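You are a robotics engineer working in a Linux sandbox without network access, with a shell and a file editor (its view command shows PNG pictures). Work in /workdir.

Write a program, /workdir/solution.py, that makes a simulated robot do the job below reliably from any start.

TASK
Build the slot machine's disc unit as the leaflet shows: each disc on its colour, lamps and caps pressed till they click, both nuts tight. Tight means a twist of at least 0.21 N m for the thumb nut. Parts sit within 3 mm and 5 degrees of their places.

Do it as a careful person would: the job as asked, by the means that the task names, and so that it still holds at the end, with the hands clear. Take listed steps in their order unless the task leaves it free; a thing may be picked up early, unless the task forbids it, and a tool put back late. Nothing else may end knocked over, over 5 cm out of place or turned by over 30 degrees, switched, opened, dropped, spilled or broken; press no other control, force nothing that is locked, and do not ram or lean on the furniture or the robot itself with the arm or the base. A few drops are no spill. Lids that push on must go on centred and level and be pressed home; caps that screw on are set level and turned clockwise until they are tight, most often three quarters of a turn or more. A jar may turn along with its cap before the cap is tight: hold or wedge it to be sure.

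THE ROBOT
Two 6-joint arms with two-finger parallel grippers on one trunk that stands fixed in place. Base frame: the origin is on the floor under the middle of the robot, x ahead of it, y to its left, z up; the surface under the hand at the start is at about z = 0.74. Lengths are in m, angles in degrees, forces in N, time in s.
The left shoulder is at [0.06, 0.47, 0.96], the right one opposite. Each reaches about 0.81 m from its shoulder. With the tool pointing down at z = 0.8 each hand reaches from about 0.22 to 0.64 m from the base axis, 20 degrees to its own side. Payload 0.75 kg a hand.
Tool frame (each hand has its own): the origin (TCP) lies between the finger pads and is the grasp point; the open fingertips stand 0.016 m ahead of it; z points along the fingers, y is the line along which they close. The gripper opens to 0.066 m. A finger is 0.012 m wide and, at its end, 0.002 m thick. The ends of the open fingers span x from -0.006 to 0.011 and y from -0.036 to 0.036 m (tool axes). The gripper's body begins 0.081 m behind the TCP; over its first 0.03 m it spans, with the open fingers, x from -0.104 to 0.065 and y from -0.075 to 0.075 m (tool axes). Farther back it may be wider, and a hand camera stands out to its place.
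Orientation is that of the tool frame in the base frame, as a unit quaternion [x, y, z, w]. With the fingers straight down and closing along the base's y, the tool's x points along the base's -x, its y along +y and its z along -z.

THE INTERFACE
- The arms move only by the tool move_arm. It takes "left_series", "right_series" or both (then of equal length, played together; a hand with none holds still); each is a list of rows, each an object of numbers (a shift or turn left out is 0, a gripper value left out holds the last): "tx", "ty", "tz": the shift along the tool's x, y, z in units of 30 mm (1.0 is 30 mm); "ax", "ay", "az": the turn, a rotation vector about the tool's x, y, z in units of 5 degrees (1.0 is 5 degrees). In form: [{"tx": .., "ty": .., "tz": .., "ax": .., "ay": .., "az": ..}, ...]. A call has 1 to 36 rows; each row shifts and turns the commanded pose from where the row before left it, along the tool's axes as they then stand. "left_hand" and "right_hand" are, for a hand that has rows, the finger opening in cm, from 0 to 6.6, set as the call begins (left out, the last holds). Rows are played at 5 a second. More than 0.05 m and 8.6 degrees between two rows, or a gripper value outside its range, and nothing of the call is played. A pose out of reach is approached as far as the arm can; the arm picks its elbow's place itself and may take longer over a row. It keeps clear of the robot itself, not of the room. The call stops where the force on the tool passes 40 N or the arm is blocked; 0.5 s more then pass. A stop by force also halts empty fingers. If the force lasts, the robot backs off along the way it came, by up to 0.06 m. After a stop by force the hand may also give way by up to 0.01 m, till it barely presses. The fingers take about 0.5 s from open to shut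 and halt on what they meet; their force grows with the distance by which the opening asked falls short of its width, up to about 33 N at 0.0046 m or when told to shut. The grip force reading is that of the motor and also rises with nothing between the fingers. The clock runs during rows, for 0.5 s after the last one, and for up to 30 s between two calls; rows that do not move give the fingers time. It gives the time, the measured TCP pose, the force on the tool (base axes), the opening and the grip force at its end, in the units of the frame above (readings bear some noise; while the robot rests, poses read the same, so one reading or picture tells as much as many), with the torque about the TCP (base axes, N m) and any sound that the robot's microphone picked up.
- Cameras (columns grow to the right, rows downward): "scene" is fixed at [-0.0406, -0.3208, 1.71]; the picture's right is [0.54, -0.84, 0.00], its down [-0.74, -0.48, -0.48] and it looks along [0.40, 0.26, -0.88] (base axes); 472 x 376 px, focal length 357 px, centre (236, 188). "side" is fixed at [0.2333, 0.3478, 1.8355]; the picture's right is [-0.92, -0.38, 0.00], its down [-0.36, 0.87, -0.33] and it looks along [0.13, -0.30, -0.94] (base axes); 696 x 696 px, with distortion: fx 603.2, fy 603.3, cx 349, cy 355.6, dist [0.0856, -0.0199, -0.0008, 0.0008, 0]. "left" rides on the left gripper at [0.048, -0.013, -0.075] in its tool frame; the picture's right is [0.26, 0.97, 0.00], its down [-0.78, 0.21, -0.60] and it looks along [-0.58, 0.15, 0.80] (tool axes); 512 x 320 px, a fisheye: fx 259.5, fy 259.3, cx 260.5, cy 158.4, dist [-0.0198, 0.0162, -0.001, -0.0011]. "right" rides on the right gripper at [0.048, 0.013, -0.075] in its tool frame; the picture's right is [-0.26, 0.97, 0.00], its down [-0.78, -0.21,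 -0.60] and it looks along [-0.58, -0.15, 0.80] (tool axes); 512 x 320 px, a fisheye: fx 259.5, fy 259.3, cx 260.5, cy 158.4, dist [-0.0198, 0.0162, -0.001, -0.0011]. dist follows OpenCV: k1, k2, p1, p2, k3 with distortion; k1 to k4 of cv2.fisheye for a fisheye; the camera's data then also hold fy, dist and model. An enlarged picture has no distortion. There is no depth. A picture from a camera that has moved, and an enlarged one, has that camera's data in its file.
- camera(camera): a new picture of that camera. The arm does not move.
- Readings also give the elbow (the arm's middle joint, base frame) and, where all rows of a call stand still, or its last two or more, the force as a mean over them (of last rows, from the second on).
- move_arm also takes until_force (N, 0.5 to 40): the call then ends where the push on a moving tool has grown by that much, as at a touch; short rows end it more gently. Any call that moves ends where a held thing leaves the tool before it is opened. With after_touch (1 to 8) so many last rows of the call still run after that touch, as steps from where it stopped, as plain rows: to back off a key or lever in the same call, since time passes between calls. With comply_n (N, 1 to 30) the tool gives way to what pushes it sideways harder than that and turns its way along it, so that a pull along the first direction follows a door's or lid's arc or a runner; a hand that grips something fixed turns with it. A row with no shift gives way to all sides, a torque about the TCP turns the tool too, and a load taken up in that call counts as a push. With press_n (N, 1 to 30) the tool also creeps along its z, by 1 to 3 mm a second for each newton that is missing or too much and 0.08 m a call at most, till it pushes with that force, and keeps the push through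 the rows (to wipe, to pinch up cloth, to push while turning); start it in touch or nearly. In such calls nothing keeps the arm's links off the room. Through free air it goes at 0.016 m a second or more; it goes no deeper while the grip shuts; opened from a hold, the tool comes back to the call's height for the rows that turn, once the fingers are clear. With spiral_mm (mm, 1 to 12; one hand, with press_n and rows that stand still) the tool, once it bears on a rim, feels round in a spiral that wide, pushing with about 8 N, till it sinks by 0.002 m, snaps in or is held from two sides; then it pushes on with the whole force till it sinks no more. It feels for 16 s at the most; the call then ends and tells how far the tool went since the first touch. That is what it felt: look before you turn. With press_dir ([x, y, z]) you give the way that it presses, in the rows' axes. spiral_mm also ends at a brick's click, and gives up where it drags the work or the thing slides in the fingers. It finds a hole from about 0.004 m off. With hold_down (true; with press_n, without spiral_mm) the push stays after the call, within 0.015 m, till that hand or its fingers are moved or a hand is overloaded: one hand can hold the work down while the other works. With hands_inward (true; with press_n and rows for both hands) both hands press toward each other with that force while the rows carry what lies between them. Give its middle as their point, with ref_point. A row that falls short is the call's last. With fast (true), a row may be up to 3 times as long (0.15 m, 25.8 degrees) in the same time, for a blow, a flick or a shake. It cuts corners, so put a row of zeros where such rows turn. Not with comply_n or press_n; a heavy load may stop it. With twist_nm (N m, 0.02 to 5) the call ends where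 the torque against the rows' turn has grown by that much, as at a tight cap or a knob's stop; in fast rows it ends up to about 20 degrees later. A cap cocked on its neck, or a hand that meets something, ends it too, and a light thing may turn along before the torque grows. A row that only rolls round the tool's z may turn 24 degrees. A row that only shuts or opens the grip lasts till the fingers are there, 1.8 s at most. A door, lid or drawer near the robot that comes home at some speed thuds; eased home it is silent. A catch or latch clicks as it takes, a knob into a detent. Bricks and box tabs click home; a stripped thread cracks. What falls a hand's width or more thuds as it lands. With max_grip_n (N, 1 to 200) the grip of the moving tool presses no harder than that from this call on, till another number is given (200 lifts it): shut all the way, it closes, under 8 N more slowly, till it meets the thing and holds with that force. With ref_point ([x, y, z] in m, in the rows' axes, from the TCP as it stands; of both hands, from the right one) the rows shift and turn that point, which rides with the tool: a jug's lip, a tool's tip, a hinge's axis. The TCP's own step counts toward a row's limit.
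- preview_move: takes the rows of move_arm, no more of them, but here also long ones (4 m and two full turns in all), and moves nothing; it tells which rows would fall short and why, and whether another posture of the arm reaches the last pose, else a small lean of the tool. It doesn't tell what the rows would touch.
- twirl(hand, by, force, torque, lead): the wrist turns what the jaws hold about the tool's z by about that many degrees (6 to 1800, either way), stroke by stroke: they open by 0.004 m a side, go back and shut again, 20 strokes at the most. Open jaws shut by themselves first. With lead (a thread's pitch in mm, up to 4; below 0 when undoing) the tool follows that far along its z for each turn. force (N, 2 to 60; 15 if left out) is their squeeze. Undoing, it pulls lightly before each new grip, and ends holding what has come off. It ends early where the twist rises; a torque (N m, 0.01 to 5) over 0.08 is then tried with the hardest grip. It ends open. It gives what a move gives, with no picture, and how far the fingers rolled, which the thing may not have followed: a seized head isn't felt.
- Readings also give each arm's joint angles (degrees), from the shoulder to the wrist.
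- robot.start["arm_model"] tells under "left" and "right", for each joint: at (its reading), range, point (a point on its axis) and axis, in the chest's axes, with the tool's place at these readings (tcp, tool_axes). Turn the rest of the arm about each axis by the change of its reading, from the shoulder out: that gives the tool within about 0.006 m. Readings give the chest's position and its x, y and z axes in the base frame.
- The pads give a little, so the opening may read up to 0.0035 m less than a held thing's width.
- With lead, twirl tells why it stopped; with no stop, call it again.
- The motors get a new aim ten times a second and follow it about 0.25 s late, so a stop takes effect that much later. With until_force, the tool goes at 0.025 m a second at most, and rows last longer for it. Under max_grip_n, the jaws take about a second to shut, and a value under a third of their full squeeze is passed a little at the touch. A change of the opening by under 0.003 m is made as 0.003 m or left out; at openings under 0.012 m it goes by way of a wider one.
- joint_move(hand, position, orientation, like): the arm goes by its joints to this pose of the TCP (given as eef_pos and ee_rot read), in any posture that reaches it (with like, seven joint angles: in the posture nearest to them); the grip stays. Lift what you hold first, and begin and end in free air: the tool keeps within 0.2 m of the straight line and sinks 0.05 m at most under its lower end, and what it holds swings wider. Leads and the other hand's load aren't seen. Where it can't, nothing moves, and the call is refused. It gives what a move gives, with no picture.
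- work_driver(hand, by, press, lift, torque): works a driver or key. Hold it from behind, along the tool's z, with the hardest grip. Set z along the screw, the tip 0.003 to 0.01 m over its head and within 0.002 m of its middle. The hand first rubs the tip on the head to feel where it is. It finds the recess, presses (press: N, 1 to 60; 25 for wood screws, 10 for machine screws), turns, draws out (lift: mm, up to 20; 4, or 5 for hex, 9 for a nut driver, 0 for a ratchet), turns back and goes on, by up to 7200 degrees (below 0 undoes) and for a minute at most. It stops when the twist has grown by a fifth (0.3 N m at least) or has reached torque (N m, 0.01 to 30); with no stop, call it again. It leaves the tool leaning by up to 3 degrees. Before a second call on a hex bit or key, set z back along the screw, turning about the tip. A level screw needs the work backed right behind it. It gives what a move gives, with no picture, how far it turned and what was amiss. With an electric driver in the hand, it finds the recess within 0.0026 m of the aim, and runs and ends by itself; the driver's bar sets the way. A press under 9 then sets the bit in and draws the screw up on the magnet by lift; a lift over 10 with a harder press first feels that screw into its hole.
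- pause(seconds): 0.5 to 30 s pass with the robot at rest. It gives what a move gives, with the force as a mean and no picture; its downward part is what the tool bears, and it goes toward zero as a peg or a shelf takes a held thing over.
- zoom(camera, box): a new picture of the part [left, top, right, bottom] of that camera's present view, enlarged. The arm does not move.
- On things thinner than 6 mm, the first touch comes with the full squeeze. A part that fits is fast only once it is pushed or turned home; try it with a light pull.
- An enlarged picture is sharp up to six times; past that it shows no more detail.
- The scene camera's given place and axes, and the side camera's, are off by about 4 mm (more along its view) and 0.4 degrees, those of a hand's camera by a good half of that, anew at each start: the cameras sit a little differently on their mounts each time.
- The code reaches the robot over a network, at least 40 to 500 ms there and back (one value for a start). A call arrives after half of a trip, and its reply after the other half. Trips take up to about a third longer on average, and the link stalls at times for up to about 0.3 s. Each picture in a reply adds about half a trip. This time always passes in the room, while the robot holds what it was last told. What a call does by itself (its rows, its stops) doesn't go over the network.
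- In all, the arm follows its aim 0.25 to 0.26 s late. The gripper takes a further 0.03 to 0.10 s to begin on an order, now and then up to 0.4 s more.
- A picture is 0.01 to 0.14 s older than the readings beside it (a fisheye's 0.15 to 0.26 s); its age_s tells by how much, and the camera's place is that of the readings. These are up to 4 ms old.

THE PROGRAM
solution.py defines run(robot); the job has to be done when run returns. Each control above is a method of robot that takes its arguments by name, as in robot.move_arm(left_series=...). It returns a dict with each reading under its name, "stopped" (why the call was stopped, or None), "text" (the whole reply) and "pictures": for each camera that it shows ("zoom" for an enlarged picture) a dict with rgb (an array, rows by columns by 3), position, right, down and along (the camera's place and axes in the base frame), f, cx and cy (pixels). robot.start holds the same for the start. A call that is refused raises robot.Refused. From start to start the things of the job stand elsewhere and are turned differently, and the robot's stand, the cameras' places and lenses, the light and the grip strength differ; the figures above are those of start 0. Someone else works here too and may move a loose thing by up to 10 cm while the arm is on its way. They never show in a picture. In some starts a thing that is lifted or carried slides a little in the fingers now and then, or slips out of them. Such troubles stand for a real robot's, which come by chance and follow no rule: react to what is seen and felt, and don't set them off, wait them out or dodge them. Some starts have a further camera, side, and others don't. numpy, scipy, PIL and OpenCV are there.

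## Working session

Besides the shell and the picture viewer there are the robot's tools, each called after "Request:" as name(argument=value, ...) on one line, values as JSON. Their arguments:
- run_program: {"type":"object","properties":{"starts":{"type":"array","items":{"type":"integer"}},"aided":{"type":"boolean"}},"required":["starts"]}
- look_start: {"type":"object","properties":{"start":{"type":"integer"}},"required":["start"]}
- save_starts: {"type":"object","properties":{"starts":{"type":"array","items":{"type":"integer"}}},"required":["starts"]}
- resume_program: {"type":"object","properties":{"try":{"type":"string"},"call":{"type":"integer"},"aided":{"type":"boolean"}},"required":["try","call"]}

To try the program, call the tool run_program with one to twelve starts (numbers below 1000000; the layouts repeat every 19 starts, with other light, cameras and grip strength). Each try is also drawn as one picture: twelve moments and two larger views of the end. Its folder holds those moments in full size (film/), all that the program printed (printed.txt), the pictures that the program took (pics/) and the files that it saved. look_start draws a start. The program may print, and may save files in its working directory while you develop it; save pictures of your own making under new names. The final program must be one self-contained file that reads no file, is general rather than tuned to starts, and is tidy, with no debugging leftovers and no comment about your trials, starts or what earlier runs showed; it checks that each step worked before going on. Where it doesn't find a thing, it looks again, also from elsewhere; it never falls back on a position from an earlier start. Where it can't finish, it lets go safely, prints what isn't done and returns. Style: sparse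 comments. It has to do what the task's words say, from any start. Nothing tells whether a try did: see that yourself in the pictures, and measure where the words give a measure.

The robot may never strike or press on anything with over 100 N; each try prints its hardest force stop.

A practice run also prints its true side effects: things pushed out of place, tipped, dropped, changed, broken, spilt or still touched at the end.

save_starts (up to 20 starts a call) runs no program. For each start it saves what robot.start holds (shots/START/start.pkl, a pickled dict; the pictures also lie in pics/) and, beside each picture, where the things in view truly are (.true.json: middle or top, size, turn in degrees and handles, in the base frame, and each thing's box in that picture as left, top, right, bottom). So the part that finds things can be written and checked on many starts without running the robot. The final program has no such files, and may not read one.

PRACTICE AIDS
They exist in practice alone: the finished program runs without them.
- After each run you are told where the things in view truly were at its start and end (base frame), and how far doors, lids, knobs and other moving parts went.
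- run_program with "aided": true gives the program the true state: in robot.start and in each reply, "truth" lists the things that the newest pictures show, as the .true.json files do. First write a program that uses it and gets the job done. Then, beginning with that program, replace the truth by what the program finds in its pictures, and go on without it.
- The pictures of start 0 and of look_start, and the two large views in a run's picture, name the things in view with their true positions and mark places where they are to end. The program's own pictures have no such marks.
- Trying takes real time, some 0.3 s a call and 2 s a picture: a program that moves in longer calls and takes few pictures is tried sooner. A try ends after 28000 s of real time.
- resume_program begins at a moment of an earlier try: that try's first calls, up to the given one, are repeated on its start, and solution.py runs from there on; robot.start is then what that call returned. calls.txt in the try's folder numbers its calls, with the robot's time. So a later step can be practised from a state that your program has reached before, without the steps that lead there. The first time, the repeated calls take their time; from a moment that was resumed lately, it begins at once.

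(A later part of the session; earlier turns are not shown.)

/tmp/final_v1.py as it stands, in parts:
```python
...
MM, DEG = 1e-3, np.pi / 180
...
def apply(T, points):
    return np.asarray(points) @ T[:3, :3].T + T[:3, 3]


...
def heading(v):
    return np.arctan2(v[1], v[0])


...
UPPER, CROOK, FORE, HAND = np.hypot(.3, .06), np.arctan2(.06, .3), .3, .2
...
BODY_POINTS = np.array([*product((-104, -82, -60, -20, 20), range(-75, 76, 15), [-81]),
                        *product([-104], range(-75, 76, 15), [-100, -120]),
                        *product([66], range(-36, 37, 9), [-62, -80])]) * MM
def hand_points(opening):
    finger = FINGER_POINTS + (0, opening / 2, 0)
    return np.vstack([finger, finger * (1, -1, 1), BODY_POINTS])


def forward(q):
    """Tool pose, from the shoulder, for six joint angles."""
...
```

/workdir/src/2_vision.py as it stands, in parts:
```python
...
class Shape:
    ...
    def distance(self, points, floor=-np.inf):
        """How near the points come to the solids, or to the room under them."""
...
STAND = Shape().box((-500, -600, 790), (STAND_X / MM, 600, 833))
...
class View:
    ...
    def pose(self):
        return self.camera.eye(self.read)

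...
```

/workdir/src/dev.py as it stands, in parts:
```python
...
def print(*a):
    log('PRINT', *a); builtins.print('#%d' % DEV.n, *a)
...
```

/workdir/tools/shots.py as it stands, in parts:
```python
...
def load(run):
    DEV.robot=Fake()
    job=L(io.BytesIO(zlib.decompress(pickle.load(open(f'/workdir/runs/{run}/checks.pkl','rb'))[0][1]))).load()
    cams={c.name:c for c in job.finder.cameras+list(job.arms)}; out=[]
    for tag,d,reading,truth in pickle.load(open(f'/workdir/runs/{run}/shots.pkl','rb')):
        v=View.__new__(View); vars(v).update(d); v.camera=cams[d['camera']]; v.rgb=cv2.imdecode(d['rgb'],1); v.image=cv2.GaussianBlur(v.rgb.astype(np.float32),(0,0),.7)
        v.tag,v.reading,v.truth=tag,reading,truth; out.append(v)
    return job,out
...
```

```bash
cd /workdir && sed -n 1,340p src/7_job.py
```

```text
# ---------------------------------------------------------------- the job

BAR_SEAT, BAR_GRIP_X, BAR_OPENING, PITCH = 28.9, .176, .045, 1.25 * MM
WOBBLE, IN_HAND, SLID = sigmas(.15, (.2, .2, 0)), sigmas(.7, (1.5, 1.5, 0)), sigmas(3, (8, 8, 0))
NUDGED, PUSHED = sigmas((.5, .5, 0), (0, 0, .1)), sigmas((5, 5, 0), (0, 0, 1.5))
# Twists in N m beyond the wrist's own friction.
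TWIST_BITES, TWIST_ENOUGH, TWIST_WANTED = .14, .22, .32


class Seat:
    """Where a part belongs: over a peg at x, y that ends at top, with its foot at z (mm on the chassis)."""

    def __init__(self, kind, x, y, top, z):
        self.kind, self.x, self.y, self.top, self.z = kind, x, y, top, z
        self.part = self.colour = None
        self.clicks_before, self.idle_twists = 0, []

    def __str__(self):
        return f'the {self.kind.name} at {self.x:+} mm along the chassis'


class Job:
    def __init__(self, robot):
        self.world = World(robot)
        self.arms = left, right = Arm(self.world, 'left'), Arm(self.world, 'right')
        left.other, right.other = right, left
        self.finder = Finder(self.world)
        self.chassis, self.bar = self.finder.missing[:2]
        self.rest = Thing(self.world, REST)
        self.troubles = Failed, robot.Refused, ValueError, IndexError, cv2.error
        self.vacated, self.failed_grips = [], []
        self.seats = [Seat(kind, x, y, top, z) for kind, xs, y, top, z in (
            (LAMP, AXLE_X, PIN_Y, PIN_TOP, 2.2), (DISC, AXLE_X, AXLE_Y, AXLE_TOP, 11.3),
            (CAP, AXLE_X, AXLE_Y, AXLE_TOP, 40.8), (SPACER, (-STUD_X, STUD_X), PIN_Y, STUD_TOP, .7),
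            (BAR, [0], PIN_Y, STUD_TOP, BAR_SEAT), (NUT, (-STUD_X, STUD_X), PIN_Y, STUD_TOP, 35.1)) for x in xs]

    def attempt(self, step, *arguments):
        for _ in range(7):
            try:
                step(*arguments)
                return True
            except self.troubles as trouble:
                print('Trouble:', trouble)
                self.free_hands()
        return False

    def free_hands(self):
        for arm in self.arms:
            with suppress(*self.troubles):
                if arm.load and arm.holds() and arm.load not in self.mounted():
                    arm.lift(.04)
                    self.set_down(arm, min(self.shelves(arm.load.kind),
                                           key=lambda spot: best_yaw(arm, arm.load, spot, arm.tilt)[0]))
            with suppress(*self.troubles):
                if arm.load:
                    if arm.load not in self.mounted():
                        self.finder.lose(arm.load)
                    self.let_go(arm)
                arm.trail *= 0
                arm.retire()

    def mounted(self):
        return [seat.part for seat in self.seats]

    # ------------------------------------------------------------ looking

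    def survey(self):
        for arm in self.arms:
            arm.jump(arm.solve(arm.home))
        self.need([self.chassis])
        votes = sum(self.calibrate(arm) for arm in self.arms)
        order = max(permutations(range(3)), key=lambda p: votes[range(3), p].sum())
        if np.median(votes[range(3), order]) < .3:
            self.finder.lose(self.chassis)
            raise Failed('the colours round the axles are unclear')
        for seat, i in zip([seat for seat in self.seats if seat.kind is DISC], order):
            seat.colour = COLOURS[i]
        self.finder.seek(list(self.finder.missing))
        self.need([self.bar])
        self.rest.reset(self.bar.pose(), sigmas(1, .1))
        self.world.things.append(self.rest)

    def calibrate(self, arm):
        """Learns the arm's errors from its fingers and the chassis; gives the colours seen at the axles."""
        arm.other.retire()
        for opening in (.03, WIDE):
            arm.grip(opening)
            arm.fingers.kind.shape = finger_shape(arm['grip_width'])
            self.world.see(arm.zoom((256, 120), 200), arm.fingers, blocked=False)
        side = arm.sign * np.sign(self.chassis.pose()[1, 0])
        votes = []
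        for x, spin, tilt in ((130, 0, .15), (110, .7, .3), (60, .3, .25), (140, -.3, .1)):
            point = self.point(side * x, 0, 98 if votes else 148) - (.02, 0, 0)
            arm.travel(arm.in_reach(tool_at(point, arm.bearing(point), tilt) @ pose(rz(spin * arm.sign)), .575))
            view = arm.glance()
            if any(self.see_shifted(view, shift) for shift in (0, -110, 110)):
                votes.append([[share_coloured(view, self.point(x, AXLE_Y, 1) + ring(.0115, 0), colour)
                               for colour in COLOURS] for x in AXLE_X])
            if len(votes) == 2:
                return np.sum(votes, 0)
        self.finder.lose(self.chassis)
        raise Failed(f'the {arm.name} camera does not make out the chassis')

    def see_shifted(self, view, shift):
        """From afar, a half-hidden chassis fits about as well one axle farther along."""
        before = self.chassis.T
        self.chassis.T = before @ pose(p=(shift * MM, 0, 0))
        found = self.world.see(view, self.chassis, score=.78, count=150)
        if not found:
            self.chassis.T = before
        return found

    def need(self, things):
        """Those of the things whose places are known, after a search if there are none."""
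        if not set(things) & set(self.world.things):
            self.finder.seek(things)
        found = [thing for thing in things if thing in self.world.things]
        if not found:
            raise Failed(f'no {things[0]} is to be seen')
        return found

    def point(self, x, y, z):
        return apply(self.chassis.pose(), np.array([x, y, z]) * MM)

    def height(self, point):
        return apply(inv(self.chassis.pose()), point)[2] / MM

    def least_score(self, part):
        """A black cap shows only faintly against the black bar."""
        return .45 if part.kind is CAP and self.bar.distance(part.place()[None]) < .03 else .6

    def see_loose(self, view, part, doubt=NUDGED, may_hide=False):
        found = self.world.see(view, part, doubt, PUSHED if part.upright() else SLID, score=self.least_score(part))
        if not found and part.kind is BAR:
            found = self.world.see(view.camera.picture(), part, doubt)
        if not (found or found is None and may_hide):
            self.finder.lose(part)
            raise Failed(f'the {part} is not where it was')

    def see_load(self, arm, side=None):
        part = arm.load
        view = arm.glance(side or {DISC: 320, BAR: 260}.get(part.kind, 220))
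        spin = sigmas(0, (0, 0, part.kind is BAR))
        doubts = IN_HAND + spin, SLID + spin
        if not arm.holds() or self.world.see(view, part, *doubts, score=self.least_score(part)) is False:
            raise Failed(f'the {part} has slipped')
        return view

    def see_chassis(self, view):
        """Fits the chassis and the large parts on it; false if none of them is found."""
        see = self.world.see
        found = [see(view, self.chassis, NUDGED, score=.55) or see(view, self.chassis, PUSHED, score=.75, count=80)]
        for part in self.world.all(DISC) + self.world.all(BAR):
            if part.parent is self.chassis:
                found.append(see(view, part, WOBBLE if part.kind is DISC else None, count=50))
                if found[-1] is False and part.kind is DISC:
                    self.world.loosen(self.chassis.slots, 4 * NUDGED)
                    found.append(see(view, part, WOBBLE + sigmas((0, 0, 1), 0), score=.7, count=100))
        return any(found)

    def see_seated(self, arm, seat):
        """Checks that the part is on its peg; gives how high it stands over its seat (mm)."""
        part, home = seat.part, np.array([seat.x, seat.y, seat.z])
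        for spin in (None, .5, -.5):
            if spin:
                over = self.point(seat.x, seat.y, AXLE_TOP + 25)
                arm.travel(arm.in_reach(tool_at(over, arm.bearing(over) + spin, .3)), opening=WIDE)
            view = arm.glance(320 if spin or seat.kind is DISC else 220)
            self.see_chassis(view)
            for doubt in (IN_HAND / 2, SLID):
                fit = self.world.match(view, part, doubt)
                if sound(fit) and norm((apply(part.local(), fit.x[:3]) / MM - home)[:2]) < 4:
                    self.world.accept(fit)
                    if self.height(part.place()) < seat.top - 1:
                        return self.height(part.place()) - seat.z
        seat.part = None
        self.finder.lose(part)
        raise Failed(f'{seat} is not on its peg')

    # ------------------------------------------------------------ one part, one hand

    def shelves(self, kind):
        """Free level spots on which a part can change hands."""
        spots = list(self.vacated)
        if self.bar in self.world.things and not self.bar.parent:
            spots += [apply(self.bar.pose(), (x, 0, BAR.height)) for x in (-.15, -.07, -.04, .04, .07, .15)]
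        for x in np.linspace(-.1, .1, 5):
            near = apply(self.rest.pose(), (x, 0, 0))
            far = apply(self.chassis.pose(), apply(inv(self.chassis.pose()), near).clip((-.2, -.065, 0), (.2, .065, 0)))
            spots.append(np.r_[(.55 * near + .45 * far)[:2], TABLE_Z])
        rim = ring(kind.radius, .012)
        spots = [spot for spot in spots if self.world.room(spot + rim) > .011 and STAND.distance(spot + rim) > .02]
        if not spots:
            raise Failed(f'there is no room to set a {kind.name} down')
        return spots

    def fetch(self, seat):
        """Gets a fitting part into a hand that can bring it to the seat."""
        parts = self.need([thing for thing in self.world.things + self.finder.missing
                           if (thing.kind, thing.colour) == (seat.kind, seat.colour) and thing not in self.mounted()])
        for part in parts:
            self.stand_up(part)
        foot = self.point(seat.x, seat.y, seat.z)
        give = grip_costs(self.arms, lambda arm, tilt: best_span(arm, foot, tilt) if seat.kind is NUT
                          else best_yaw(arm, parts[0], foot, tilt, .012))
        part, plan = route(self.arms, parts, give, self.shelves)
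        if plan.shelf is not None:
            self.pick(plan.arm, part, plan.tilt)
            self.set_down(plan.arm, plan.shelf)
            part, plan = route(self.arms, [part], give)
        self.pick(plan.arm, part, plan.tilt)
        return plan.arm

    def stand_up(self, part):
        """Turns a fallen part upright, by about a quarter turn at a time."""
        for _ in range(6):
            if part.upright():
                return
            plan = righting(self.arms, part, self.shelves(part.kind), self.failed_grips)
            self.failed_grips.append(plan.take)
            self.grasp(plan.arm, part, plan.take, TIP_PAD, plan.hold, .011)
            self.failed_grips.clear()
            self.set_down(plan.arm, plan.shelf, plan.give)
            self.need([part])
        raise Failed(f'the {part} does not stay upright')

    def pick(self, arm, part, tilt):
        R = tool_at(part.place(), best_yaw(arm, part, part.place(), tilt)[1], tilt)[:3, :3]
        self.grasp(arm, part, R, AXIS_PAD if part.kind is NUT and tilt == 0 else PAD, part.kind.hold, .018)

    def grasp(self, arm, part, R, pad, hold, spare):
        kind = part.kind

        def grip():
            return pose(R, apply(part.pose(), UP * hold) - R @ pad)

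        arm.other.retire()
        arm.travel(arm.in_reach(raised(grip(), .04)), opening=part.across(R) + spare)
        self.see_loose(arm.look_at(part.place(), kind.radius + .025), part)
        for _ in range(3):
            approach({arm: (raised(grip(), .0005), pad)}, kind.height - hold + .008, .0012, 3)
            arm.relax()
            self.see_loose(arm.look_at(apply(grip(), pad), kind.radius + .02), part)
            if arm.miss(grip(), pad) < .0028:
                break
        else:
            raise Failed(f'the hand does not get to the {part}')
        if part.upright() and part.place()[2] < REST_Z:
            self.vacated.append(part.place())
        arm.tilt = -np.arcsin(R[2, 0])
        self.close_on(arm, part)
        arm.lift(.025)
        if not arm.holds():
            raise Failed(f'the {part} has slipped')

    def close_on(self, arm, part, force=200):
        arm.grip(0, 8, 6)
        arm.grip(0, force, 3)
        arm.load = part
        part.attach(arm, IN_HAND)
        if not arm.holds():
            raise Failed(f'the fingers missed the {part}')

    def let_go(self, arm):
        part, arm.load = arm.load, None
        part.attach(None, IN_HAND)
        arm.relax()
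        arm.grip(part.across(arm.pose()) + .012)

    def carrying(self, arm, foot, yaw):
        """The tool pose that has the load upright at foot, and that foot in the tool."""
        held = arm.load.local()
        R = tool_at(foot, yaw, arm.tilt)[:3, :3]
        if lean(R @ held[:3, :3]) < 25 * DEG:
            R = swing(R @ held[:3, 2], self.chassis.pose()[:3, 2]) @ R
        return pose(R, foot - R @ held[:3, 3]), held[:3, 3]

    def set_down(self, arm, spot, tool=None):
        part = arm.load
        yaw = best_yaw(arm, part, spot, arm.tilt)[1]
        on_bar = spot[2] > REST_Z
        local = apply(inv(self.bar.pose()), spot)

        def over(height):
            T = self.carrying(arm, spot, yaw)[0] if tool is None else tool
            foot = part.kind.foot(T @ part.local())
            return pose(p=spot + UP * height - foot) @ T, apply(inv(T), foot)

        arm.travel(arm.in_reach(over(.025)[0]))
        view = self.see_load(arm, 320)
        if on_bar:
            self.see_loose(view, self.bar, may_hide=True)
            spot = apply(self.bar.pose(), local)
        approach({arm: over(.003)}, .01, .002, 2)
        self.see_load(arm)
        sink({arm: part.kind.foot(part.pose())[2] - spot[2] + .002})
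        self.let_go(arm)
        if part.upright():
            part.reset(pose(p=(*part.place()[:2], spot[2])), sigmas(1, (.2, .2, .01)))
        else:
            self.finder.lose(part)
        arm.lift(.04)

    def thread(self, arm, seat):
        """Lowers the load over the seat's peg, as far as a light push takes it."""
        part, foot = arm.load, self.point(seat.x, seat.y, seat.z)
        yaw = arm.bearing(foot) + .6 if seat.kind is NUT else best_yaw(arm, part, foot, arm.tilt, .012)[1]
        # The camera is least sure along its line of sight, so each blocked try moves the aim that way.
        aside = [rz(yaw)[:, 0] * by * MM for by in (-.2, -.8, .4, -1.3, .9, -.5, .1, -1, .6)]

        def goal(z):
            return self.carrying(arm, self.point(seat.x, seat.y, z) + aside[0], yaw)

        arm.travel(arm.in_reach(goal(AXLE_TOP + 16)[0]))
        if not (self.see_chassis(self.see_load(arm, 320)) or self.see_chassis(arm.picture())):
            self.finder.lose(self.chassis)
            raise Failed('the chassis is not where it was')
        for i in range(8):
            approach({arm: goal(seat.top + 2)}, .01, .0005, 4)
            self.see_chassis(self.see_load(arm))
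            if arm.miss(*goal(seat.top + 2)) < .0008 + .0002 * i:
                sink({arm: (self.height(part.place()) - seat.top + 4) * MM})
                if self.height(part.place()) < seat.top - 2:
                    break
                aside.pop(0)
        else:
            raise Failed(f'{seat} does not go over its peg')
        self.lower({arm: part.place()}, seat.top - 4 if seat.kind is NUT else seat.z)

    def lower(self, feet, z):
        depths = {arm: (self.height(foot) - z + 1.5) * MM for arm, foot in feet.items()}
        n = int(max(depths.values()) / .013) + 1
        for _ in range(n):
            sink({arm: depth / n for arm, depth in depths.items()})

    def press(self, arm, seat, forces):
        for force in forces:
            if self.clicked(seat) or not arm.bear(force):
                break
```

```bash
cd /workdir && sed -n 340,640p src/7_job.py
```

```text
    def clicked(self, seat):
        return self.world.clicks > seat.clicks_before

    def leave(self, arm, seat):
        seat.part = arm.load
        z = np.clip(self.height(seat.part.place()), seat.z, seat.top)
        self.let_go(arm)
        seat.part.reset(pose(p=np.array([seat.x, seat.y, z]) * MM), sigmas((.3, .3, 1.2), .3), self.chassis)
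        self.world.loosen(self.chassis.slots, NUDGED)

    def push_home(self, arm, seat):
        """Presses on top of the part with the shut fingertips."""
        part = seat.part
        top = part.place() + UP * part.kind.height
        costs = grip_costs([arm], lambda arm, tilt: best_yaw(arm, part, top, tilt))
        _, tilt = min(costs, key=costs.get)
        tip = np.array([3.5 + np.clip(tilt / DEG / 2, -4.5, 4.5), 0, 16]) * MM
        yaw = best_yaw(arm, part, top, tilt)[1]
        arm.travel(tool_at(top + UP * .015, yaw, tilt, tip))
        self.see_seated(arm, seat)
        arm.grip(0 if seat.kind in (LAMP, CAP) else .012)
        top = self.point(seat.x, seat.y, self.height(part.place())) + UP * part.kind.height
        approach({arm: (tool_at(top + UP * .003, yaw, tilt, tip), tip)}, .008, .0007, 4)
        sink({arm: .004})
        self.press(arm, seat, (12, 17, 21, 25, 28, 31, 34, 37))
        arm.relax()
        arm.lift(.02)
        arm.grip(part.kind.width + .012)

    def revisit(self, seat):
        over = self.point(seat.x, seat.y, seat.z) + UP * (seat.kind.height + .025)
        arm = min(self.arms, key=lambda arm: norm(over - arm.shoulder))
        arm.other.retire()
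        arm.travel(min((tool_at(over, arm.bearing(over), tilt) for tilt in TILTS), key=lambda T: strain(arm, T)),
                   opening=seat.kind.width + .012)
        return arm

    def mount(self, seat):
        self.finder.recover()
        self.need([self.chassis])
        if seat.kind is BAR:
            return self.mount_bar(seat)
        if seat.kind is NUT:
            return self.mount_nut(seat)
        snaps = seat.kind in (LAMP, CAP)
        if seat.part:
            arm = self.revisit(seat)
        else:
            arm, seat.clicks_before = self.fetch(seat), self.world.clicks
            self.thread(arm, seat)
            if snaps or self.height(arm.load.place()) > seat.z + 1.5:
                self.press(arm, seat, (8, .55 * arm['grasp_force']))
            self.leave(arm, seat)
            arm.lift(.03)
        proud = self.see_seated(arm, seat)
        for _ in range(2):
            if proud > 2.8 or snaps and not self.clicked(seat):
                self.push_home(arm, seat)
                proud = self.see_seated(arm, seat)
        if proud > 2.8:
            raise Failed(f'{seat} is not home')
        if snaps and not self.clicked(seat):
            raise Failed(f'{seat} has not clicked')

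    # ------------------------------------------------------------ the bar, with both hands

    def bar_on_studs(self, z, flip):
        return self.chassis.pose() @ pose(rz(flip), np.array([0, PIN_Y, z]) * MM)

    def bar_grip(self, arm, along, places, most_roll):
        """The tool's pose on the bar that suits all its places; the hand leans where it lacks room."""
        end = self.bar_end(arm)
        point, grips = np.array([end * along, 0, BAR.hold]), []
        for tilt, roll in product(np.arange(-10, 31, 10) * DEG, np.arange(-most_roll, most_roll + 1, 3) * DEG):
            G = about(point, turn((roll, 0, 0))) @ tool_at(point, np.pi * (end > 0), tilt, PAD - UP * abs(roll) * .005)
            grips.append((sum(strain(arm, B @ G) + crowding(arm, B @ G, BAR_OPENING, self.bar) + 10 * roll ** 2
                              for B in places), G))
        return min(grips, key=lambda grip: grip[0])

    def bar_end(self, arm):
        return arm.sign * np.sign(self.bar.pose()[1, 0])

    def grasp_bar(self, grips):
        bar = self.bar
        if any(cost == np.inf for cost, _ in grips.values()):
            raise Failed('there is no grip on the bar')
        for arm, (_, G) in grips.items():
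            arm.travel(arm.in_reach(raised(bar.pose() @ G, .04)), opening=BAR_OPENING)
            self.see_loose(arm.glance(), bar, PUSHED / 2)
        for arm, (_, G) in grips.items():
            approach({arm: (raised(bar.pose() @ G, .012), PAD)}, .01, .001, 4)
            self.see_loose(arm.glance(), bar)
            sink({arm: (arm.pose() - bar.pose() @ G)[2, 3]})
            arm.relax()
        for force, rest in ((8, 6), (200, 3)):
            play({arm: [] for arm in grips}, rest, max_grip_n=force, **{arm.name + '_hand': 0 for arm in grips})

    def release_bar(self, arms):
        for arm in arms:
            arm.load = None
            arm.relax()
        play({arm: [] for arm in arms}, 4, **{arm.name + '_hand': BAR_OPENING * 100 for arm in arms})
        for arm in arms:
            arm.lift(.04)

    def shift_bar(self):
        """Moves the bar out on its rest, where the robot's stand leaves too little room for the hands."""
        grips = {arm: self.bar_grip(arm, 0, [self.bar.pose()], 24) for arm in self.arms}
        arm = min(grips, key=lambda arm: grips[arm][0])
        arm.other.retire()
        self.grasp_bar({arm: grips[arm]})
        rest = self.rest.pose()
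        shift = pose(p=(apply(rest, (0, .024 * np.sign(rest[0, 1]), 0)) - self.bar.place()) * (1, 1, 0))
        arm.go(*[blend(arm.pose(), shift @ arm.pose(), share) for share in np.linspace(.1, 1, 6)])
        self.bar.reset(shift @ self.bar.pose(), sigmas((2, 2, .5), (.2, .2, 1)))
        self.release_bar([arm])
        self.see_loose(arm.glance(320), self.bar)
        arm.retire()

    def mount_bar(self, seat):
        bar, = self.need([self.bar])
        flip = np.pi * (bar.pose()[:3, 0] @ self.chassis.pose()[:3, 0] < 0)
        holes = {arm: np.array([self.bar_end(arm) * STUD_X * MM, 0, 0]) for arm in self.arms}

        def grips():
            return {arm: self.bar_grip(arm, BAR_GRIP_X, (bar.pose(), self.bar_on_studs(BAR_SEAT, flip)), 15)
                    for arm in self.arms}

        if not bar.parent and min(apply(bar.pose(), hole)[0] for hole in holes.values()) < STAND_X + .052:
            self.shift_bar()
        self.grasp_bar(grips())
        origin = bar.pose()
        for arm in self.arms:
            arm.load = Thing(self.world, BAR)
            arm.load.reset(inv(arm.pose()) @ origin, sigmas(.7, 1), arm)
        self.world.things.remove(bar)
        try:
            self.thread_bar(holes, flip)
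            bar.reset(inv(self.chassis.pose()) @ self.bar_on_studs(BAR_SEAT, flip), sigmas(1, .3), self.chassis)
        except self.troubles:
            self.carry_bar(origin)
            raise
        finally:
            self.world.things.append(bar)
            self.release_bar(self.arms)
        for arm in self.arms:
            view = arm.glance()
            self.see_loose(view, bar)
            self.see_chassis(view)
        if max(norm(apply(bar.pose() - self.bar_on_studs(BAR_SEAT, flip), hole)) for hole in holes.values()) > .0025:
            raise Failed('the bar does not lie on the spacers')
        seat.part = bar

    def carry_bar(self, goal):
        arms = [arm for arm in self.arms if arm.holds()]
        if not arms:
            return False
        here = arms[0].load.pose()
        top = .857 if norm((here - goal)[:2, 3]) > .02 else max(here[2, 3], goal[2, 3])
        high = [raised(B, top - B[2, 3]) for B in (here, goal)]
        way = [blend(here, high[0], .3), *[blend(*high, share) for share in np.linspace(0, 1, 9)], goal]
        return play({arm: arm.path([B @ inv(arm.load.local()) for B in way]) for arm in arms})

    def see_held_bar(self):
        found = []
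        for arm in self.arms:
            view = self.see_load(arm)
            self.world.things.append(arm.load)
            found.append(self.see_chassis(view))
            self.world.things.pop()
        return any(found)

    def thread_bar(self, holes, flip):
        def feet():
            return {arm: apply(arm.load.pose(), hole) for arm, hole in holes.items()}

        def goals():
            return {arm: (self.bar_on_studs(STUD_TOP + 2.5, flip) @ inv(arm.load.local()),
                          apply(arm.load.local(), hole)) for arm, hole in holes.items()}

        def gets_to(z):
            for arm, foot in feet().items():
                sink({arm: (self.height(foot) - z) * MM})
            return max(map(self.height, feet().values())) < z + 2

        def ease(by):
            """Slides the holes toward the middle of the studs, on whose shoulders they have caught."""
            self.see_held_bar()
            aims = {}
            for arm, hole in holes.items():
                miss = apply(self.bar_on_studs(0, flip) - arm.load.pose(), hole) * (1, 1, 0)
                aims[arm] = arm.path([pose(p=miss / max(norm(miss), MM) * by) @ arm.pose()]) + arm.pushing(2.5)
            play(aims)
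            for arm in self.arms:
                arm.bear(4.5)
            return max(map(self.height, feet().values())) < STUD_SHOULDER - 1

        if not all(arm.holds() for arm in self.arms):
            raise Failed('the fingers missed the bar')
        if not self.carry_bar(self.bar_on_studs(66, flip)):
            raise Failed('the bar did not get to the studs')
        if not self.see_held_bar():
            self.finder.lose(self.chassis)
            raise Failed('the chassis is not where it was')
        for i in range(6):
            for arm in self.arms:
                arm.jump(arm.aim)
            approach(goals(), .01, .0007, 3)
            self.see_held_bar()
            if all(arm.miss(*goal) < .001 + .0003 * i for arm, goal in goals().items()):
                if gets_to(STUD_TOP - 4) and gets_to(STUD_SHOULDER + 2.5) and (
                        gets_to(STUD_SHOULDER - 3) or any(ease(by * MM) for by in (2, 3, 3, 4, 5))):
                    return self.lower(feet(), BAR_SEAT)
                play({arm: arm.path([raised(arm.pose(), (STUD_TOP + 6 - self.height(foot)) * MM)])
                      for arm, foot in feet().items()})
        raise Failed('the bar does not go over the studs')

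    # ------------------------------------------------------------ the nuts

    def mount_nut(self, seat):
        foot = self.point(seat.x, seat.y, seat.z)
        costs = grip_costs(self.arms, lambda arm, tilt: best_span(arm, foot, tilt))
        arm, tilt = min(costs, key=costs.get)
        span, resists = best_span(arm, foot, tilt)[1], False
        if seat.part:
            arm.other.retire()
            arm.travel(arm.in_reach(tool_at(foot + UP * .045, arm.bearing(foot), tilt)), opening=NUT.width + .012)
        else:
            arm = self.fetch(seat)
            self.thread(arm, seat)
            self.wind(arm, seat, .6 + best_span(arm, foot, arm.tilt)[1])
        heights = [self.see_seated(arm, seat)]
        while heights[-1] > (1.2 if resists else .4):
            if len(heights) > 4 and heights[-1] > heights[-5] - .4:
                raise Failed(f'{seat} does not run down')
            by = min(2 * span, heights[-1] * MM / PITCH * 2 * np.pi)
            self.regrip(arm, seat.part, by / 2, tilt, AXIS_PAD, 20)
            resists = not self.wind(arm, seat, by)
            heights.append(self.see_seated(arm, seat))
        self.tighten(arm, seat, tilt, min(span, 60 * DEG))

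    def regrip(self, arm, nut, back, tilt, pad, force):
        G = tool_at(nut.place() + UP * NUT.hold, arm.bearing(nut.place()) + back, tilt, pad)
        arm.jump(arm.lead(arm.solve(raised(arm.pose(), .016)), -WAY))
        approach({arm: (G, pad)}, .012, .0008, 4)
        arm.relax()
        self.close_on(arm, nut, force)

    def screwing(self, arm, angles):
        """The commands that turn the held nut clockwise by these angles."""
        T, axis = arm.pose(), arm.load.place()
        return [arm.aim - arm.joints() + arm.solve(raised(about(axis, rz(-a)) @ T, -a / 2 / np.pi * PITCH))
                for a in angles]

    def wind(self, arm, seat, by):
        """One stroke; false if the nut resists."""
        commands = self.screwing(arm, np.linspace(0, by, int(by / (7.5 * DEG)) + 2)[1:])
        for half in np.array_split(commands, 2):
            free = play({arm: half}, 0, twist_nm=TWIST_BITES)
            if not free:
                break
            seat.idle_twists.append(arm.twist())
        self.leave(arm, seat)
        return free

    def tighten(self, arm, seat, tilt, span):
        """Turns in small steps till the twist is high enough, with a new grip when the pads slip."""
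        idle, most, bites = np.median(seat.idle_twists or TWIST_BITES), 0, 0
        for _ in range(10):
            self.regrip(arm, seat.part, span - bites * 8 * DEG, tilt, PAD, 200)
            twists, biting = [0], 0
            for q in self.screwing(arm, np.arange(3 * DEG, 2 * span - bites * 8 * DEG, 3 * DEG)):
                arm.jump(q)
                twists.append(arm.twist() - idle)
                felt = np.mean(twists[-2:])
                most = max(most, felt)
                biting += biting > 0 or felt > TWIST_BITES
                if biting > 4 or most > TWIST_WANTED or not arm.holds():
                    break
            bites += biting > 0
            self.leave(arm, seat)
            proud = self.see_seated(arm, seat)
            if most > TWIST_WANTED or bites >= (4 if most > TWIST_ENOUGH else 6):
                break
        arm.lift(.03)
        if proud > 1.2:
            raise Failed(f'{seat} binds before it is down')
        if most < TWIST_ENOUGH:
            raise Failed(f'{seat} took only {most:.2f} N m')
        print(f'Nut tightened with {most:.2f} N m.')


def run(robot):
    job = Job(robot)
    left = list(job.seats)
    if job.attempt(job.survey):
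        while left and job.attempt(job.mount, left[0]):
            left.pop(0)
    job.free_hands()
    print('Not done: ' + '; '.join(map(str, left)) if left else 'The disc unit is built.')
```

```bash
cd /workdir && python3 -c "
import pickle,collections,re
P=pickle.load(open('runs/038_start1022/previews.pkl','rb'))
print(len(P))
c=collections.Counter(re.sub(r'[-\d.]+','#',t) for s,q,t in P)
for k,v in c.most_common(): print(v,k[:300])
"; grep -n "STAND" src/*.py
```

```text
1200
1157 every row is in reach
30 right hand would fall short: row # (row #: the arm would meet the robot's body; short by # m and # degrees; no clear posture reaches the last pose from here; it does with the tool turned by [#, #, #] degrees about the base axes)
11 left hand would fall short: row # (row #: the arm would meet the robot's body; short by # m and # degrees; no clear posture reaches the last pose from here; it does with the tool turned by [#, #, #] degrees about the base axes)
2 right hand would fall short: row # (row #: the arm would meet the robot's body; short by # m and # degrees; no clear posture reaches the last pose from here)
src/2_vision.py:192:STAND_X = .18
src/2_vision.py:193:STAND = Shape().box((-500, -600, 790), (STAND_X / MM, 600, 833))
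src/2_vision.py:195:    STAND.rod(60, base_y, 100, 833, 850).rod(60, base_y, 70, 850, 1000)
src/3_world.py:48:        return min(gaps + [STAND.distance(points) - .003])
src/6_plan.py:85:        if (cost < np.inf and body[:, 2].min() > TABLE_Z + .018 and STAND.distance(body) > .02
src/6_plan.py:86:                and STAND.distance(wrist) > .06 and wrist[0, 0] < max(point[0], STAND_X + .3) + .01):
src/7_job.py:192:        spots = [spot for spot in spots if self.world.room(spot + rim) > .011 and STAND.distance(spot + rim) > .02]
src/7_job.py:469:        if not bar.parent and min(apply(bar.pose(), hole)[0] for hole in holes.values()) < STAND_X + .052:
```

```bash
cd /workdir && cat > /tmp/a1.py <<'E'
import pickle,numpy as np
src=open('/tmp/final_v1.py').read()
exec(src)
P=pickle.load(open('runs/038_start1022/previews.pkl','rb'))
np.set_printoptions(precision=3,suppress=True,linewidth=200)
rows=[]
for s,q,t in P:
    q=np.array(q)
    T=forward(q)
    body=apply(T,BODY_POINTS)
    wrist=apply(T,(0,0,-HAND))
    rows.append((('short' in t),s,*(q/DEG),norm(T[:2,3]),T[2,3]+.96,norm(body[:,:2],axis=1).min(),norm(wrist[:2]),wrist[2]+.96))
R=np.array(rows)
print(R[R[:,0]==1][:,1:])
for th in (.08,.09,.1,.11,.12,.13,.14,.15,.16):
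    m=R[:,10]<th
    print(th,(m&(R[:,0]==1)).sum(),(m&(R[:,0]==0)).sum())
E
python3 /tmp/a1.py
```

```text
[[  -1.      26.1      7.1    143.9     27.3     47.5   -147.4      0.204    0.806    0.122    0.242    0.988]
 [  -1.      26.77    16.736  144.38    33.377   38.866 -155.081    0.204    0.765    0.122    0.241    0.946]
 [  -1.      59.172   14.249  127.24   -11.399   55.505  157.643    0.265    0.812    0.163    0.319    1.001]
 [  -1.      68.67    15.79   123.928  -20.164   46.06   -60.094    0.324    0.81     0.25     0.333    1.003]
 [  -1.      76.797   23.944  111.378  -27.995   49.034  -68.516    0.391    0.81     0.312    0.388    0.997]
 [  -1.      36.841    4.153  142.644   25.412   39.92  -123.848    0.239    0.812    0.164    0.246    1.004]
 [  -1.      31.671   -5.328  155.48    31.552   20.085  -68.906    0.227    0.812    0.135    0.181    1.004]
 [  -1.      34.633   -0.458  154.616  -38.447   42.67   142.947    0.178    0.812    0.102    0.188    0.99 ]
 [  -1.      58.795   11.452  132.345  -16.179   50.514  -32.129    0.255    0.81     0.2      0.296    1.   ]
 [  -1.     -66.406   -9.95   147.386   26.839   75.464 -151.457    0.146    0.891    0.069    0.21     1.045]
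 [  -1.      55.383   13.066  129.625   -9.672   55.975  162.596    0.248    0.812    0.152    0.308    1.   ]
 [  -1.      27.307   -6.27   154.208   10.912   28.479  -61.72     0.201    0.812    0.127    0.186    1.011]
 [  -1.     -15.371    1.541  151.187   26.28    46.032   29.783    0.167    0.809    0.105    0.206    0.992]
 [  -1.      60.048   39.503   94.757   13.222   71.104 -159.343    0.372    0.767    0.287    0.452    0.944]
 [  -1.      53.089   27.573  118.386   36.633   42.806 -124.955    0.361    0.767    0.283    0.36     0.95 ]
 [  -1.      72.28    30.975   95.826  -12.95    60.914  128.774    0.424    0.812    0.322    0.446    1.007]
 [  -1.      57.64    10.685  130.405    4.264   32.047  -21.587    0.327    0.812    0.245    0.303    1.01 ]
 [  -1.     -15.82   -14.015  162.738    9.691   22.881  -32.126    0.172    0.812    0.087    0.141    1.009]
 [  -1.      53.921   -8.328  145.442  -22.572   77.409  155.684    0.14     0.891    0.059    0.22     1.046]
 [  -1.     -26.279   10.816  151.9     31.371   30.876 -150.401    0.18     0.767    0.1      0.204    0.957]
 [  -1.      49.612    8.142  135.834   21.252   32.973   95.272    0.298    0.81     0.183    0.278    1.006]
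 [  -1.      65.363   22.04   111.015   -2.684   50.358  -29.675    0.376    0.811    0.304    0.387    1.011]
 [  -1.      73.181   33.341   93.769  -18.239   66.404  -44.986    0.417    0.81     0.358    0.454    0.997]
 [  -1.      67.426   22.638  111.625    3.833   30.051  -10.092    0.44     0.812    0.352    0.386    1.004]
 [  -1.      -5.847   10.094  152.663   25.05    31.097 -154.519    0.168    0.767    0.075    0.201    0.958]
 [  -1.      28.472    8.867  151.13    21.355   19.683  -97.558    0.215    0.767    0.134    0.208    0.965]
 [  -1.     -42.351   -0.271  139.612   17.556   82.889 -163.786    0.14     0.891    0.079    0.254    1.033]
 [  -1.     -34.998   -2.7    154.252   26.656   42.95  -143.372    0.163    0.812    0.086    0.189    0.999]
 [  -1.     -13.393   -2.72   153.606   21.034   42.116   35.04     0.162    0.81     0.099    0.192    1.   ]
 [  -1.      64.2     17.789  118.8     -8.715   49.954  138.827    0.334    0.812    0.221    0.355    1.009]
 [  -1.     -25.867   -2.956  156.178   32.535   40.101   40.418    0.167    0.809    0.092    0.18     0.995]
 [  -1.      71.913   20.114  119.506  -26.741   53.764  -46.937    0.329    0.809    0.26     0.354    0.993]
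 [   1.     -67.544   26.744  102.417    0.215   51.34    18.422    0.419    0.811    0.346    0.421    1.011]
 [   1.     -41.274   13.37   145.95  -105.036   33.209  149.929    0.336    0.811    0.232    0.234    0.957]
 [   1.     -61.11    22.312  111.971  -17.181   39.938 -109.815    0.41     0.81     0.278    0.384    1.005]
 [   1.     -66.341   54.05    67.949    0.466   91.905    0.708    0.421    0.763    0.401    0.533    0.929]
 [   1.     -55.032   21.365  128.049   18.273   42.47  -144.643    0.286    0.767    0.183    0.318    0.959]
 [   1.     -29.937   -3.243  153.756  -39.426   26.347   98.297    0.226    0.812    0.141    0.191    1.002]
 [   1.      10.54   -10.067  161.49   -36.769   30.065  110.721    0.173    0.812    0.086    0.15     1.002]
 [   1.     -43.879    0.319  145.655   -5.351   34.127  -85.852    0.23     0.811    0.155    0.23     1.011]
 [   1.     -62.162   30.089  109.84    10.295   53.451 -154.161    0.352    0.767    0.244    0.395    0.96 ]
 [   1.     -64.153   25.535  105.285  -10.28    45.51  -112.335    0.426    0.811    0.303    0.41     1.009]
 [   1.     -59.399   13.202  127.431    6.981   49.944   22.449    0.282    0.811    0.219    0.317    1.006]]
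0.08 4 24
0.09 7 57
0.1 10 87
0.11 12 123
0.12 12 179
0.13 15 233
0.14 17 284
0.15 18 332
0.16 20 382
```

```bash
cd /workdir && cat > /tmp/a2.py <<'E'
import pickle,numpy as np
src=open('/tmp/final_v1.py').read()
exec(src)
P=pickle.load(open('runs/038_start1022/previews.pkl','rb'))
np.set_printoptions(precision=3,suppress=True,linewidth=200)
rows=[]
for s,q,t in P:
    q=np.array(q)
    T=pose(p=(.06,.47*s,.96))@forward(q)
    body=apply(T,BODY_POINTS)
    fing=apply(T,hand_points(.066)[:-len(BODY_POINTS)])
    yaw=heading(-T[:3,0]); tilt=-np.arcsin(T[2,0])
    rows.append((('short' in t),s,*T[:3,3],yaw/DEG,tilt/DEG,STAND.distance(body),STAND.distance(fing),body[:,0].min(),body[:,2].min(), T[2,3]))
R=np.array(rows)
print(R[R[:,0]==1][:,1:])
for col in (7,8):
  for th in (.002,.005,.01,.015,.02,.025,.03,.04):
    m=R[:,col]<th
    print(col,th,(m&(R[:,0]==1)).sum(),(m&(R[:,0]==0)).sum())
for s,q,t in P[:400]:
    if 'short' in t: print(t[50:260])
E
python3 /tmp/a2.py; sed -n 188,198p src/2_vision.py; grep -n "def distance" -A22 src/2_vision.py
```

```text
[[  -1.       0.204   -0.324    0.806  151.582   24.699    0.051    0.       0.115    0.835    0.806]
 [  -1.       0.2     -0.322    0.765  152.      25.       0.014    0.       0.112    0.793    0.765]
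 [  -1.       0.223   -0.261    0.812  -90.598   18.877    0.018    0.       0.147    0.849    0.812]
 [  -1.       0.223   -0.19     0.81   143.561  -14.899    0.029    0.002    0.072    0.862    0.81 ]
 [  -1.       0.217   -0.111    0.81   164.675  -20.774    0.015    0.001    0.062    0.848    0.81 ]
 [  -1.       0.213   -0.286    0.812  140.125   16.436    0.054    0.001    0.106    0.853    0.812]
 [  -1.       0.232   -0.322    0.812   71.745   16.209    0.02     0.001    0.147    0.853    0.812]
 [  -1.       0.237   -0.45     0.812  -75.828   26.732    0.005    0.004    0.151    0.838    0.812]
 [  -1.       0.227   -0.278    0.81   102.816  -18.027    0.022    0.       0.124    0.855    0.81 ]
 [  -1.       0.187   -0.542    0.891   70.454   39.728    0.005    0.025    0.094    0.897    0.891]
 [  -1.       0.223   -0.283    0.812 -100.476   19.904    0.027    0.       0.136    0.848    0.812]
 [  -1.       0.23    -0.362    0.812   79.592    6.552    0.033    0.001    0.15     0.866    0.812]
 [  -1.       0.226   -0.449    0.809  -66.65   -24.107    0.026    0.001    0.163    0.841    0.809]
 [  -1.       0.207   -0.128    0.767 -147.729   27.669    0.015    0.       0.121    0.791    0.767]
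 [  -1.       0.206   -0.14     0.767  148.885   24.05     0.016    0.       0.115    0.797    0.767]
 [  -1.       0.226   -0.08     0.812  -49.415   13.307    0.024    0.       0.144    0.857    0.812]
 [  -1.       0.228   -0.189    0.812   75.748    7.292    0.032    0.       0.148    0.865    0.812]
 [  -1.       0.229   -0.504    0.812    7.65     9.459    0.012    0.015    0.146    0.862    0.812]
 [  -1.       0.19    -0.419    0.891  -89.885   39.375    0.006    0.024    0.115    0.897    0.891]
 [  -1.       0.238   -0.498    0.767   95.167   18.249    0.005    0.       0.156    0.805    0.767]
 [  -1.       0.221   -0.22     0.81   -63.245  -12.362    0.043    0.       0.153    0.867    0.81 ]
 [  -1.       0.223   -0.132    0.811   96.812   -3.963    0.047    0.       0.135    0.878    0.811]
 [  -1.       0.234   -0.091    0.81   127.506  -20.675    0.016    0.003    0.09     0.849    0.81 ]
 [  -1.       0.223   -0.061    0.812   74.464   15.855    0.021    0.       0.139    0.854    0.812]
 [  -1.       0.226   -0.443    0.767  125.593   16.961    0.005    0.       0.12     0.807    0.767]
 [  -1.       0.236   -0.347    0.767  105.916    7.218    0.012    0.       0.138    0.82     0.767]
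 [  -1.       0.194   -0.511    0.891  112.483   44.737    0.023    0.026    0.118    0.888    0.891]
 [  -1.       0.219   -0.507    0.812   86.423   20.99     0.013    0.       0.141    0.846    0.812]
 [  -1.       0.221   -0.459    0.81   -65.707  -17.708    0.029    0.       0.155    0.855    0.81 ]
 [  -1.       0.226   -0.18     0.812  -68.633    9.101    0.03     0.       0.144    0.863    0.812]
 [  -1.       0.227   -0.474    0.809  -93.834  -21.945    0.013    0.       0.142    0.846    0.809]
 [  -1.       0.229   -0.188    0.809  137.365  -23.515    0.009    0.       0.072    0.842    0.809]
 [   1.       0.221    0.083    0.811  -86.101   -0.528    0.041    0.       0.145    0.874    0.811]
 [   1.       0.23     0.18     0.811  -92.269   42.896    0.018    0.       0.154    0.811    0.811]
 [   1.       0.224    0.094    0.81    61.365  -12.99     0.045    0.       0.158    0.866    0.81 ]
 [   1.       0.23     0.085    0.763  -67.175  -33.907    0.005    0.       0.172    0.772    0.763]
 [   1.       0.257    0.263    0.767   74.805   16.004    0.006    0.       0.173    0.808    0.767]
 [   1.       0.222    0.312    0.812  -93.085   18.416    0.02     0.       0.143    0.85     0.812]
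 [   1.       0.231    0.441    0.812  -67.858   17.826    0.012    0.       0.145    0.851    0.812]
 [   1.       0.218    0.303    0.811   46.406   -2.999    0.044    0.       0.149    0.877    0.811]
 [   1.       0.249    0.173    0.767   84.888   15.305    0.007    0.       0.171    0.809    0.767]
 [   1.       0.222    0.077    0.811   55.161   -8.395    0.049    0.       0.156    0.876    0.811]
 [   1.       0.219    0.237    0.811  -86.838  -11.647    0.036    0.       0.144    0.869    0.811]]
7 0.002 0 5
7 0.005 2 18
7 0.01 9 62
7 0.015 15 122
7 0.02 22 193
7 0.025 27 247
7 0.03 32 291
7 0.04 35 381
8 0.002 37 19
8 0.005 39 42
8 0.01 39 82
8 0.015 39 121
8 0.02 40 167
8 0.025 42 220
8 0.03 43 270
8 0.04 43 356
rm would meet the robot's body; short by 0.005 m and 3.0 degrees; no clear posture reaches the last pose from here; it does with the tool turned by [-12.0, 6.0, 6.0] degrees about the base axes)
rm would meet the robot's body; short by 0.017 m and 8.0 degrees; no clear posture reaches the last pose from here; it does with the tool turned by [-12.0, 6.0, 6.0] degrees about the base axes)
rm would meet the robot's body; short by 0.008 m and 3.0 degrees; no clear posture reaches the last pose from here; it does with the tool turned by [0.0, 14.0, -5.0] degrees about the base axes)
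rm would meet the robot's body; short by 0.009 m and 3.0 degrees; no clear posture reaches the last pose from here; it does with the tool turned by [-12.0, 9.0, -4.0] degrees about the base axes)
rm would meet the robot's body; short by 0.007 m and 2.0 degrees; no clear posture reaches the last pose from here; it does with the tool turned by [-14.0, 4.0, -5.0] degrees about the base axes)
rm would meet the robot's body; short by 0.004 m and 2.0 degrees; no clear posture reaches the last pose from here; it does with the tool turned by [-15.0, -2.0, 3.0] degrees about the base axes)
rm would meet the robot's body; short by 0.006 m and 1.0 degrees; no clear posture reaches the last pose from here; it does with the tool turned by [-7.0, 13.0, 3.0] degrees about the base axes)
rm would meet the robot's body; short by 0.012 m and 4.0 degrees; no clear posture reaches the last pose from here; it does with the tool turned by [-3.0, 13.0, -7.0] degrees about the base axes)
rm would meet the robot's body; short by 0.01 m and 4.0 degrees; no clear posture reaches the last pose from here; it does with the tool turned by [-3.0, 14.0, -5.0] degrees about the base axes)
rm would meet the robot's body; short by 0.009 m and 7.0 degrees; no clear posture reaches the last pose from here)
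rm would meet the robot's body; short by 0.004 m and 2.0 degrees; no clear posture reaches the last pose from here; it does with the tool turned by [3.0, 14.0, -5.0] degrees about the base axes)
rm would meet the robot's body; short by 0.004 m and 1.0 degrees; no clear posture reaches the last pose from here; it does with the tool turned by [-9.0, 12.0, 1.0] degrees about the base axes)
rm would meet the robot's body; short by 0.004 m and 2.0 degrees; no clear posture reaches the last pose from here; it does with the tool turned by [-5.0, 13.0, 6.0] degrees about the base axes)
rm would meet the robot's body; short by 0.004 m and 2.0 degrees; no clear posture reaches the last pose from here; it does with the tool turned by [11.0, 7.0, -7.0] degrees about the base axes)
rm would meet the robot's body; short by 0.011 m and 3.0 degrees; no clear posture reaches the last pose from here; it does with the tool turned by [-12.0, 7.0, 6.0] degrees about the base axes)
NUT = Kind('nut', nut_shape(), 2, face=Shape().circle(0, 0, 14.6, 13.1).circle(0, 0, 14.6, 4.33),
           radius=13.5, height=15, rim=14.6, size=10, width=28, hold=9)
REST = Kind('rest', Shape().box((-151, -10, -14), (151, 10, -6)).box((-151, -35, -14), (-139, 35, -1))
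            .box((139, -35, -14), (151, 35, -1)), radius=155)
STAND_X = .18
STAND = Shape().box((-500, -600, 790), (STAND_X / MM, 600, 833))
for base_y in (-470, 470):
    STAND.rod(60, base_y, 100, 833, 850).rod(60, base_y, 70, 850, 1000)


# ---------------------------------------------------------------- pictures
88:    def distance(self, points, floor=-np.inf):
89-        """How near the points come to the solids, or to the room under them."""
90-        P = points / MM
91-        gaps = [(norm(P[:, :2] - (x, y), axis=1) - r, np.abs(P[:, 2] - P[:, 2].clip(floor, top)))
92-                for x, y, r, _, top, _ in self.rods]
93-        gaps += [(norm((P - P.clip(low, high))[:, :2], axis=1), P[:, 2] - high[2]) for low, high in self.boxes]
94-        return norm(np.maximum(gaps, 0), axis=1).min() * MM
95-
96-
97-TABLE_Z, TRAY_Z, REST_Z, PLATE_Z = .74, .744, .754, .772
98-AXLE_X, AXLE_Y, PIN_Y, STUD_X = (-110, 0, 110), 2.65, -31.35, 185
99-AXLE_TOP, PIN_TOP, STUD_TOP, STUD_SHOULDER, COLLAR_TOP, PAD_TOP = 50.3, 9.8, 46.6, 35, 10.55, 1.2
100-
101-
102-def chassis_shape():
103-    shape = Shape().rect(0, 0, 0, 199.6, 64.9).box((-199, -64, -8), (199, 64, -1))
104-    for x in AXLE_X:
105-        shape.circle(x, AXLE_Y, .74, 14.54).circle(x, AXLE_Y, COLLAR_TOP, 7.93)
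106-        shape.rod(x, AXLE_Y, 7.93, 0, COLLAR_TOP).peg(x, AXLE_Y, COLLAR_TOP, AXLE_TOP, 1.2)
107-        shape.rect(x, PIN_Y, PAD_TOP, 15.15, 10.11).peg(x, PIN_Y, PAD_TOP, PIN_TOP, 1.2)
108-        for dx, dy in product((-15.51, 15.51), repeat=2):
109-            shape.circle(x + dx, AXLE_Y + dy, .8, 2.96)
110-    for x in (-STUD_X, STUD_X):
```

```bash
cd /workdir && tail -60 solution.py; tail -30 runs/036_start1022/calls.txt | cut -c1-400
```

```text
        return r
    setattr(Job, name, g)
for _n in 'survey calibrate mount pick grasp close_on set_down thread lower press push_home see_seated carry_bar thread_bar wind tighten regrip let_go shift_bar grasp_bar'.split():
    if hasattr(Job, _n): traced(_n)
_bear = Arm.bear
def bear(self, force):
    z = self.pose()[:3, 3]; r = _bear(self, force); log('bear %.0f' % force, self['force'], (self.pose()[:3, 3] - z) * 1e3); return r
Arm.bear = bear
class Saver(pickle.Pickler):
    def persistent_id(s, o):
        if isinstance(o, Spy): return 'robot'
        if isinstance(o, Kind) and o.name.upper() in globals(): return o.name.upper()
        if isinstance(o, type) and globals().get(o.__name__) is o: return o.__name__
        if isinstance(o, np.ndarray) and o.ndim == 3: return 'none'
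class Loader(pickle.Unpickler):
    def persistent_load(s, i): return DEV.robot if i == 'robot' else None if i == 'none' else globals()[i]
_attempt = Job.attempt
def attempt(self, step, *a):
    if a:
        i = self.seats.index(a[0])
        b = io.BytesIO(); Saver(b).dump(self); DEV.checks[i] = (DEV.n, zlib.compress(b.getvalue())); log('CHECK seat', i, 'call', DEV.n)
        if i >= globals().get('STOP_AT', 99): return False
    return _attempt(self, step, *a)
Job.attempt = attempt
_run = run
def run(robot):
    t = time.process_time(); DEV.robot = Spy(robot)
    try:
        if 'RESUME' in globals():
            i, DEV.n, blob = RESUME[min(RESUME, key=lambda t: abs(t - robot.start['t']))]
            job = Loader(io.BytesIO(zlib.decompress(base64.b64decode(blob)))).load()
            job.world.reading = robot.start if 'left_eef_pos' in robot.start else job.world.reading
            if 'resumed' in globals(): return resumed(job, i)
            left = job.seats[i:]
            while left and job.attempt(job.mount, left[0]): left.pop(0)
            job.free_hands(); print('left', len(left))
        else: _run(DEV.robot)
    except Exception: print(traceback.format_exc()); raise
    finally:
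        pickle.dump(DEV.calls, open('calls.pkl', 'wb')); pickle.dump(DEV.checks, open('checks.pkl', 'wb')); log('cpu', time.process_time() - t)
def _run(robot):
    job = Job(robot); rng = np.random.default_rng(1); out = []
    for arm in job.arms: arm.jump(arm.solve(arm.home))
    for arm in job.arms[::-1]:
        qs = [np.array([26.1, 7.1, 143.9, 27.3, 47.5, -147.4]) * DEG, arm.solve(tool_at(np.array([.199, -.321, .753]), 152 * DEG, 25 * DEG))] if arm.sign < 0 else []
        while len(qs) < (900 if arm.sign < 0 else 300):
            p = np.array([.185 + rng.exponential(.05), arm.sign * rng.uniform(0.05, .55), rng.choice([.755, .755, .8, .88])])
            T = tool_at(p, arm.bearing(p) + rng.uniform(-150, 150) * DEG, rng.uniform(-35, 45) * DEG)
            if strain(arm, T) + crowding(arm, T, .04, None) < 40: qs.append(arm.solve(T))
        for q in qs:
            way = np.linspace(arm.aim, q, 13)
            rows = [r for a, b in zip(way, way[1:]) for r in rows_between(forward(a), forward(b), 1)]
            try: text = robot.r.preview_move(**{arm.name + '_series': rows})['text']
            except robot.Refused as e: text = 'REF ' + str(e)
            out.append((arm.sign, q, text))
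    pickle.dump(out, open('previews.pkl', 'wb'))
    for o in out[:2]: print(o[2][:400])
    arm = job.arms[1]
    with suppress(Failed): arm.travel(raised(arm.pose(out[1][1]), .04))
    arm.jump(out[0][1], False)
585 954.8 s move_arm
586 955.9 s joint_move
587 957.1 s joint_move
588 957.5 s zoom
589 958.9 s joint_move
590 960.4 s move_arm
591 961.5 s joint_move
592 963.1 s move_arm
593 964.3 s joint_move
594 965.4 s joint_move
595 966.9 s move_arm
596 968.9 s move_arm
597 970.4 s joint_move
598 971.9 s move_arm
599 973.8 s move_arm
600 975.0 s zoom
601 976.5 s joint_move
602 978.0 s move_arm
603 979.9 s move_arm
604 981.5 s joint_move
605 983.1 s move_arm
606 985.2 s move_arm
607 986.8 s joint_move
608 988.3 s move_arm
609 990.2 s move_arm
610 991.4 s zoom
611 998.1 s move_arm
612 1008.1 s move_arm
613 1009.3 s joint_move
614 1015.4 s move_arm
```

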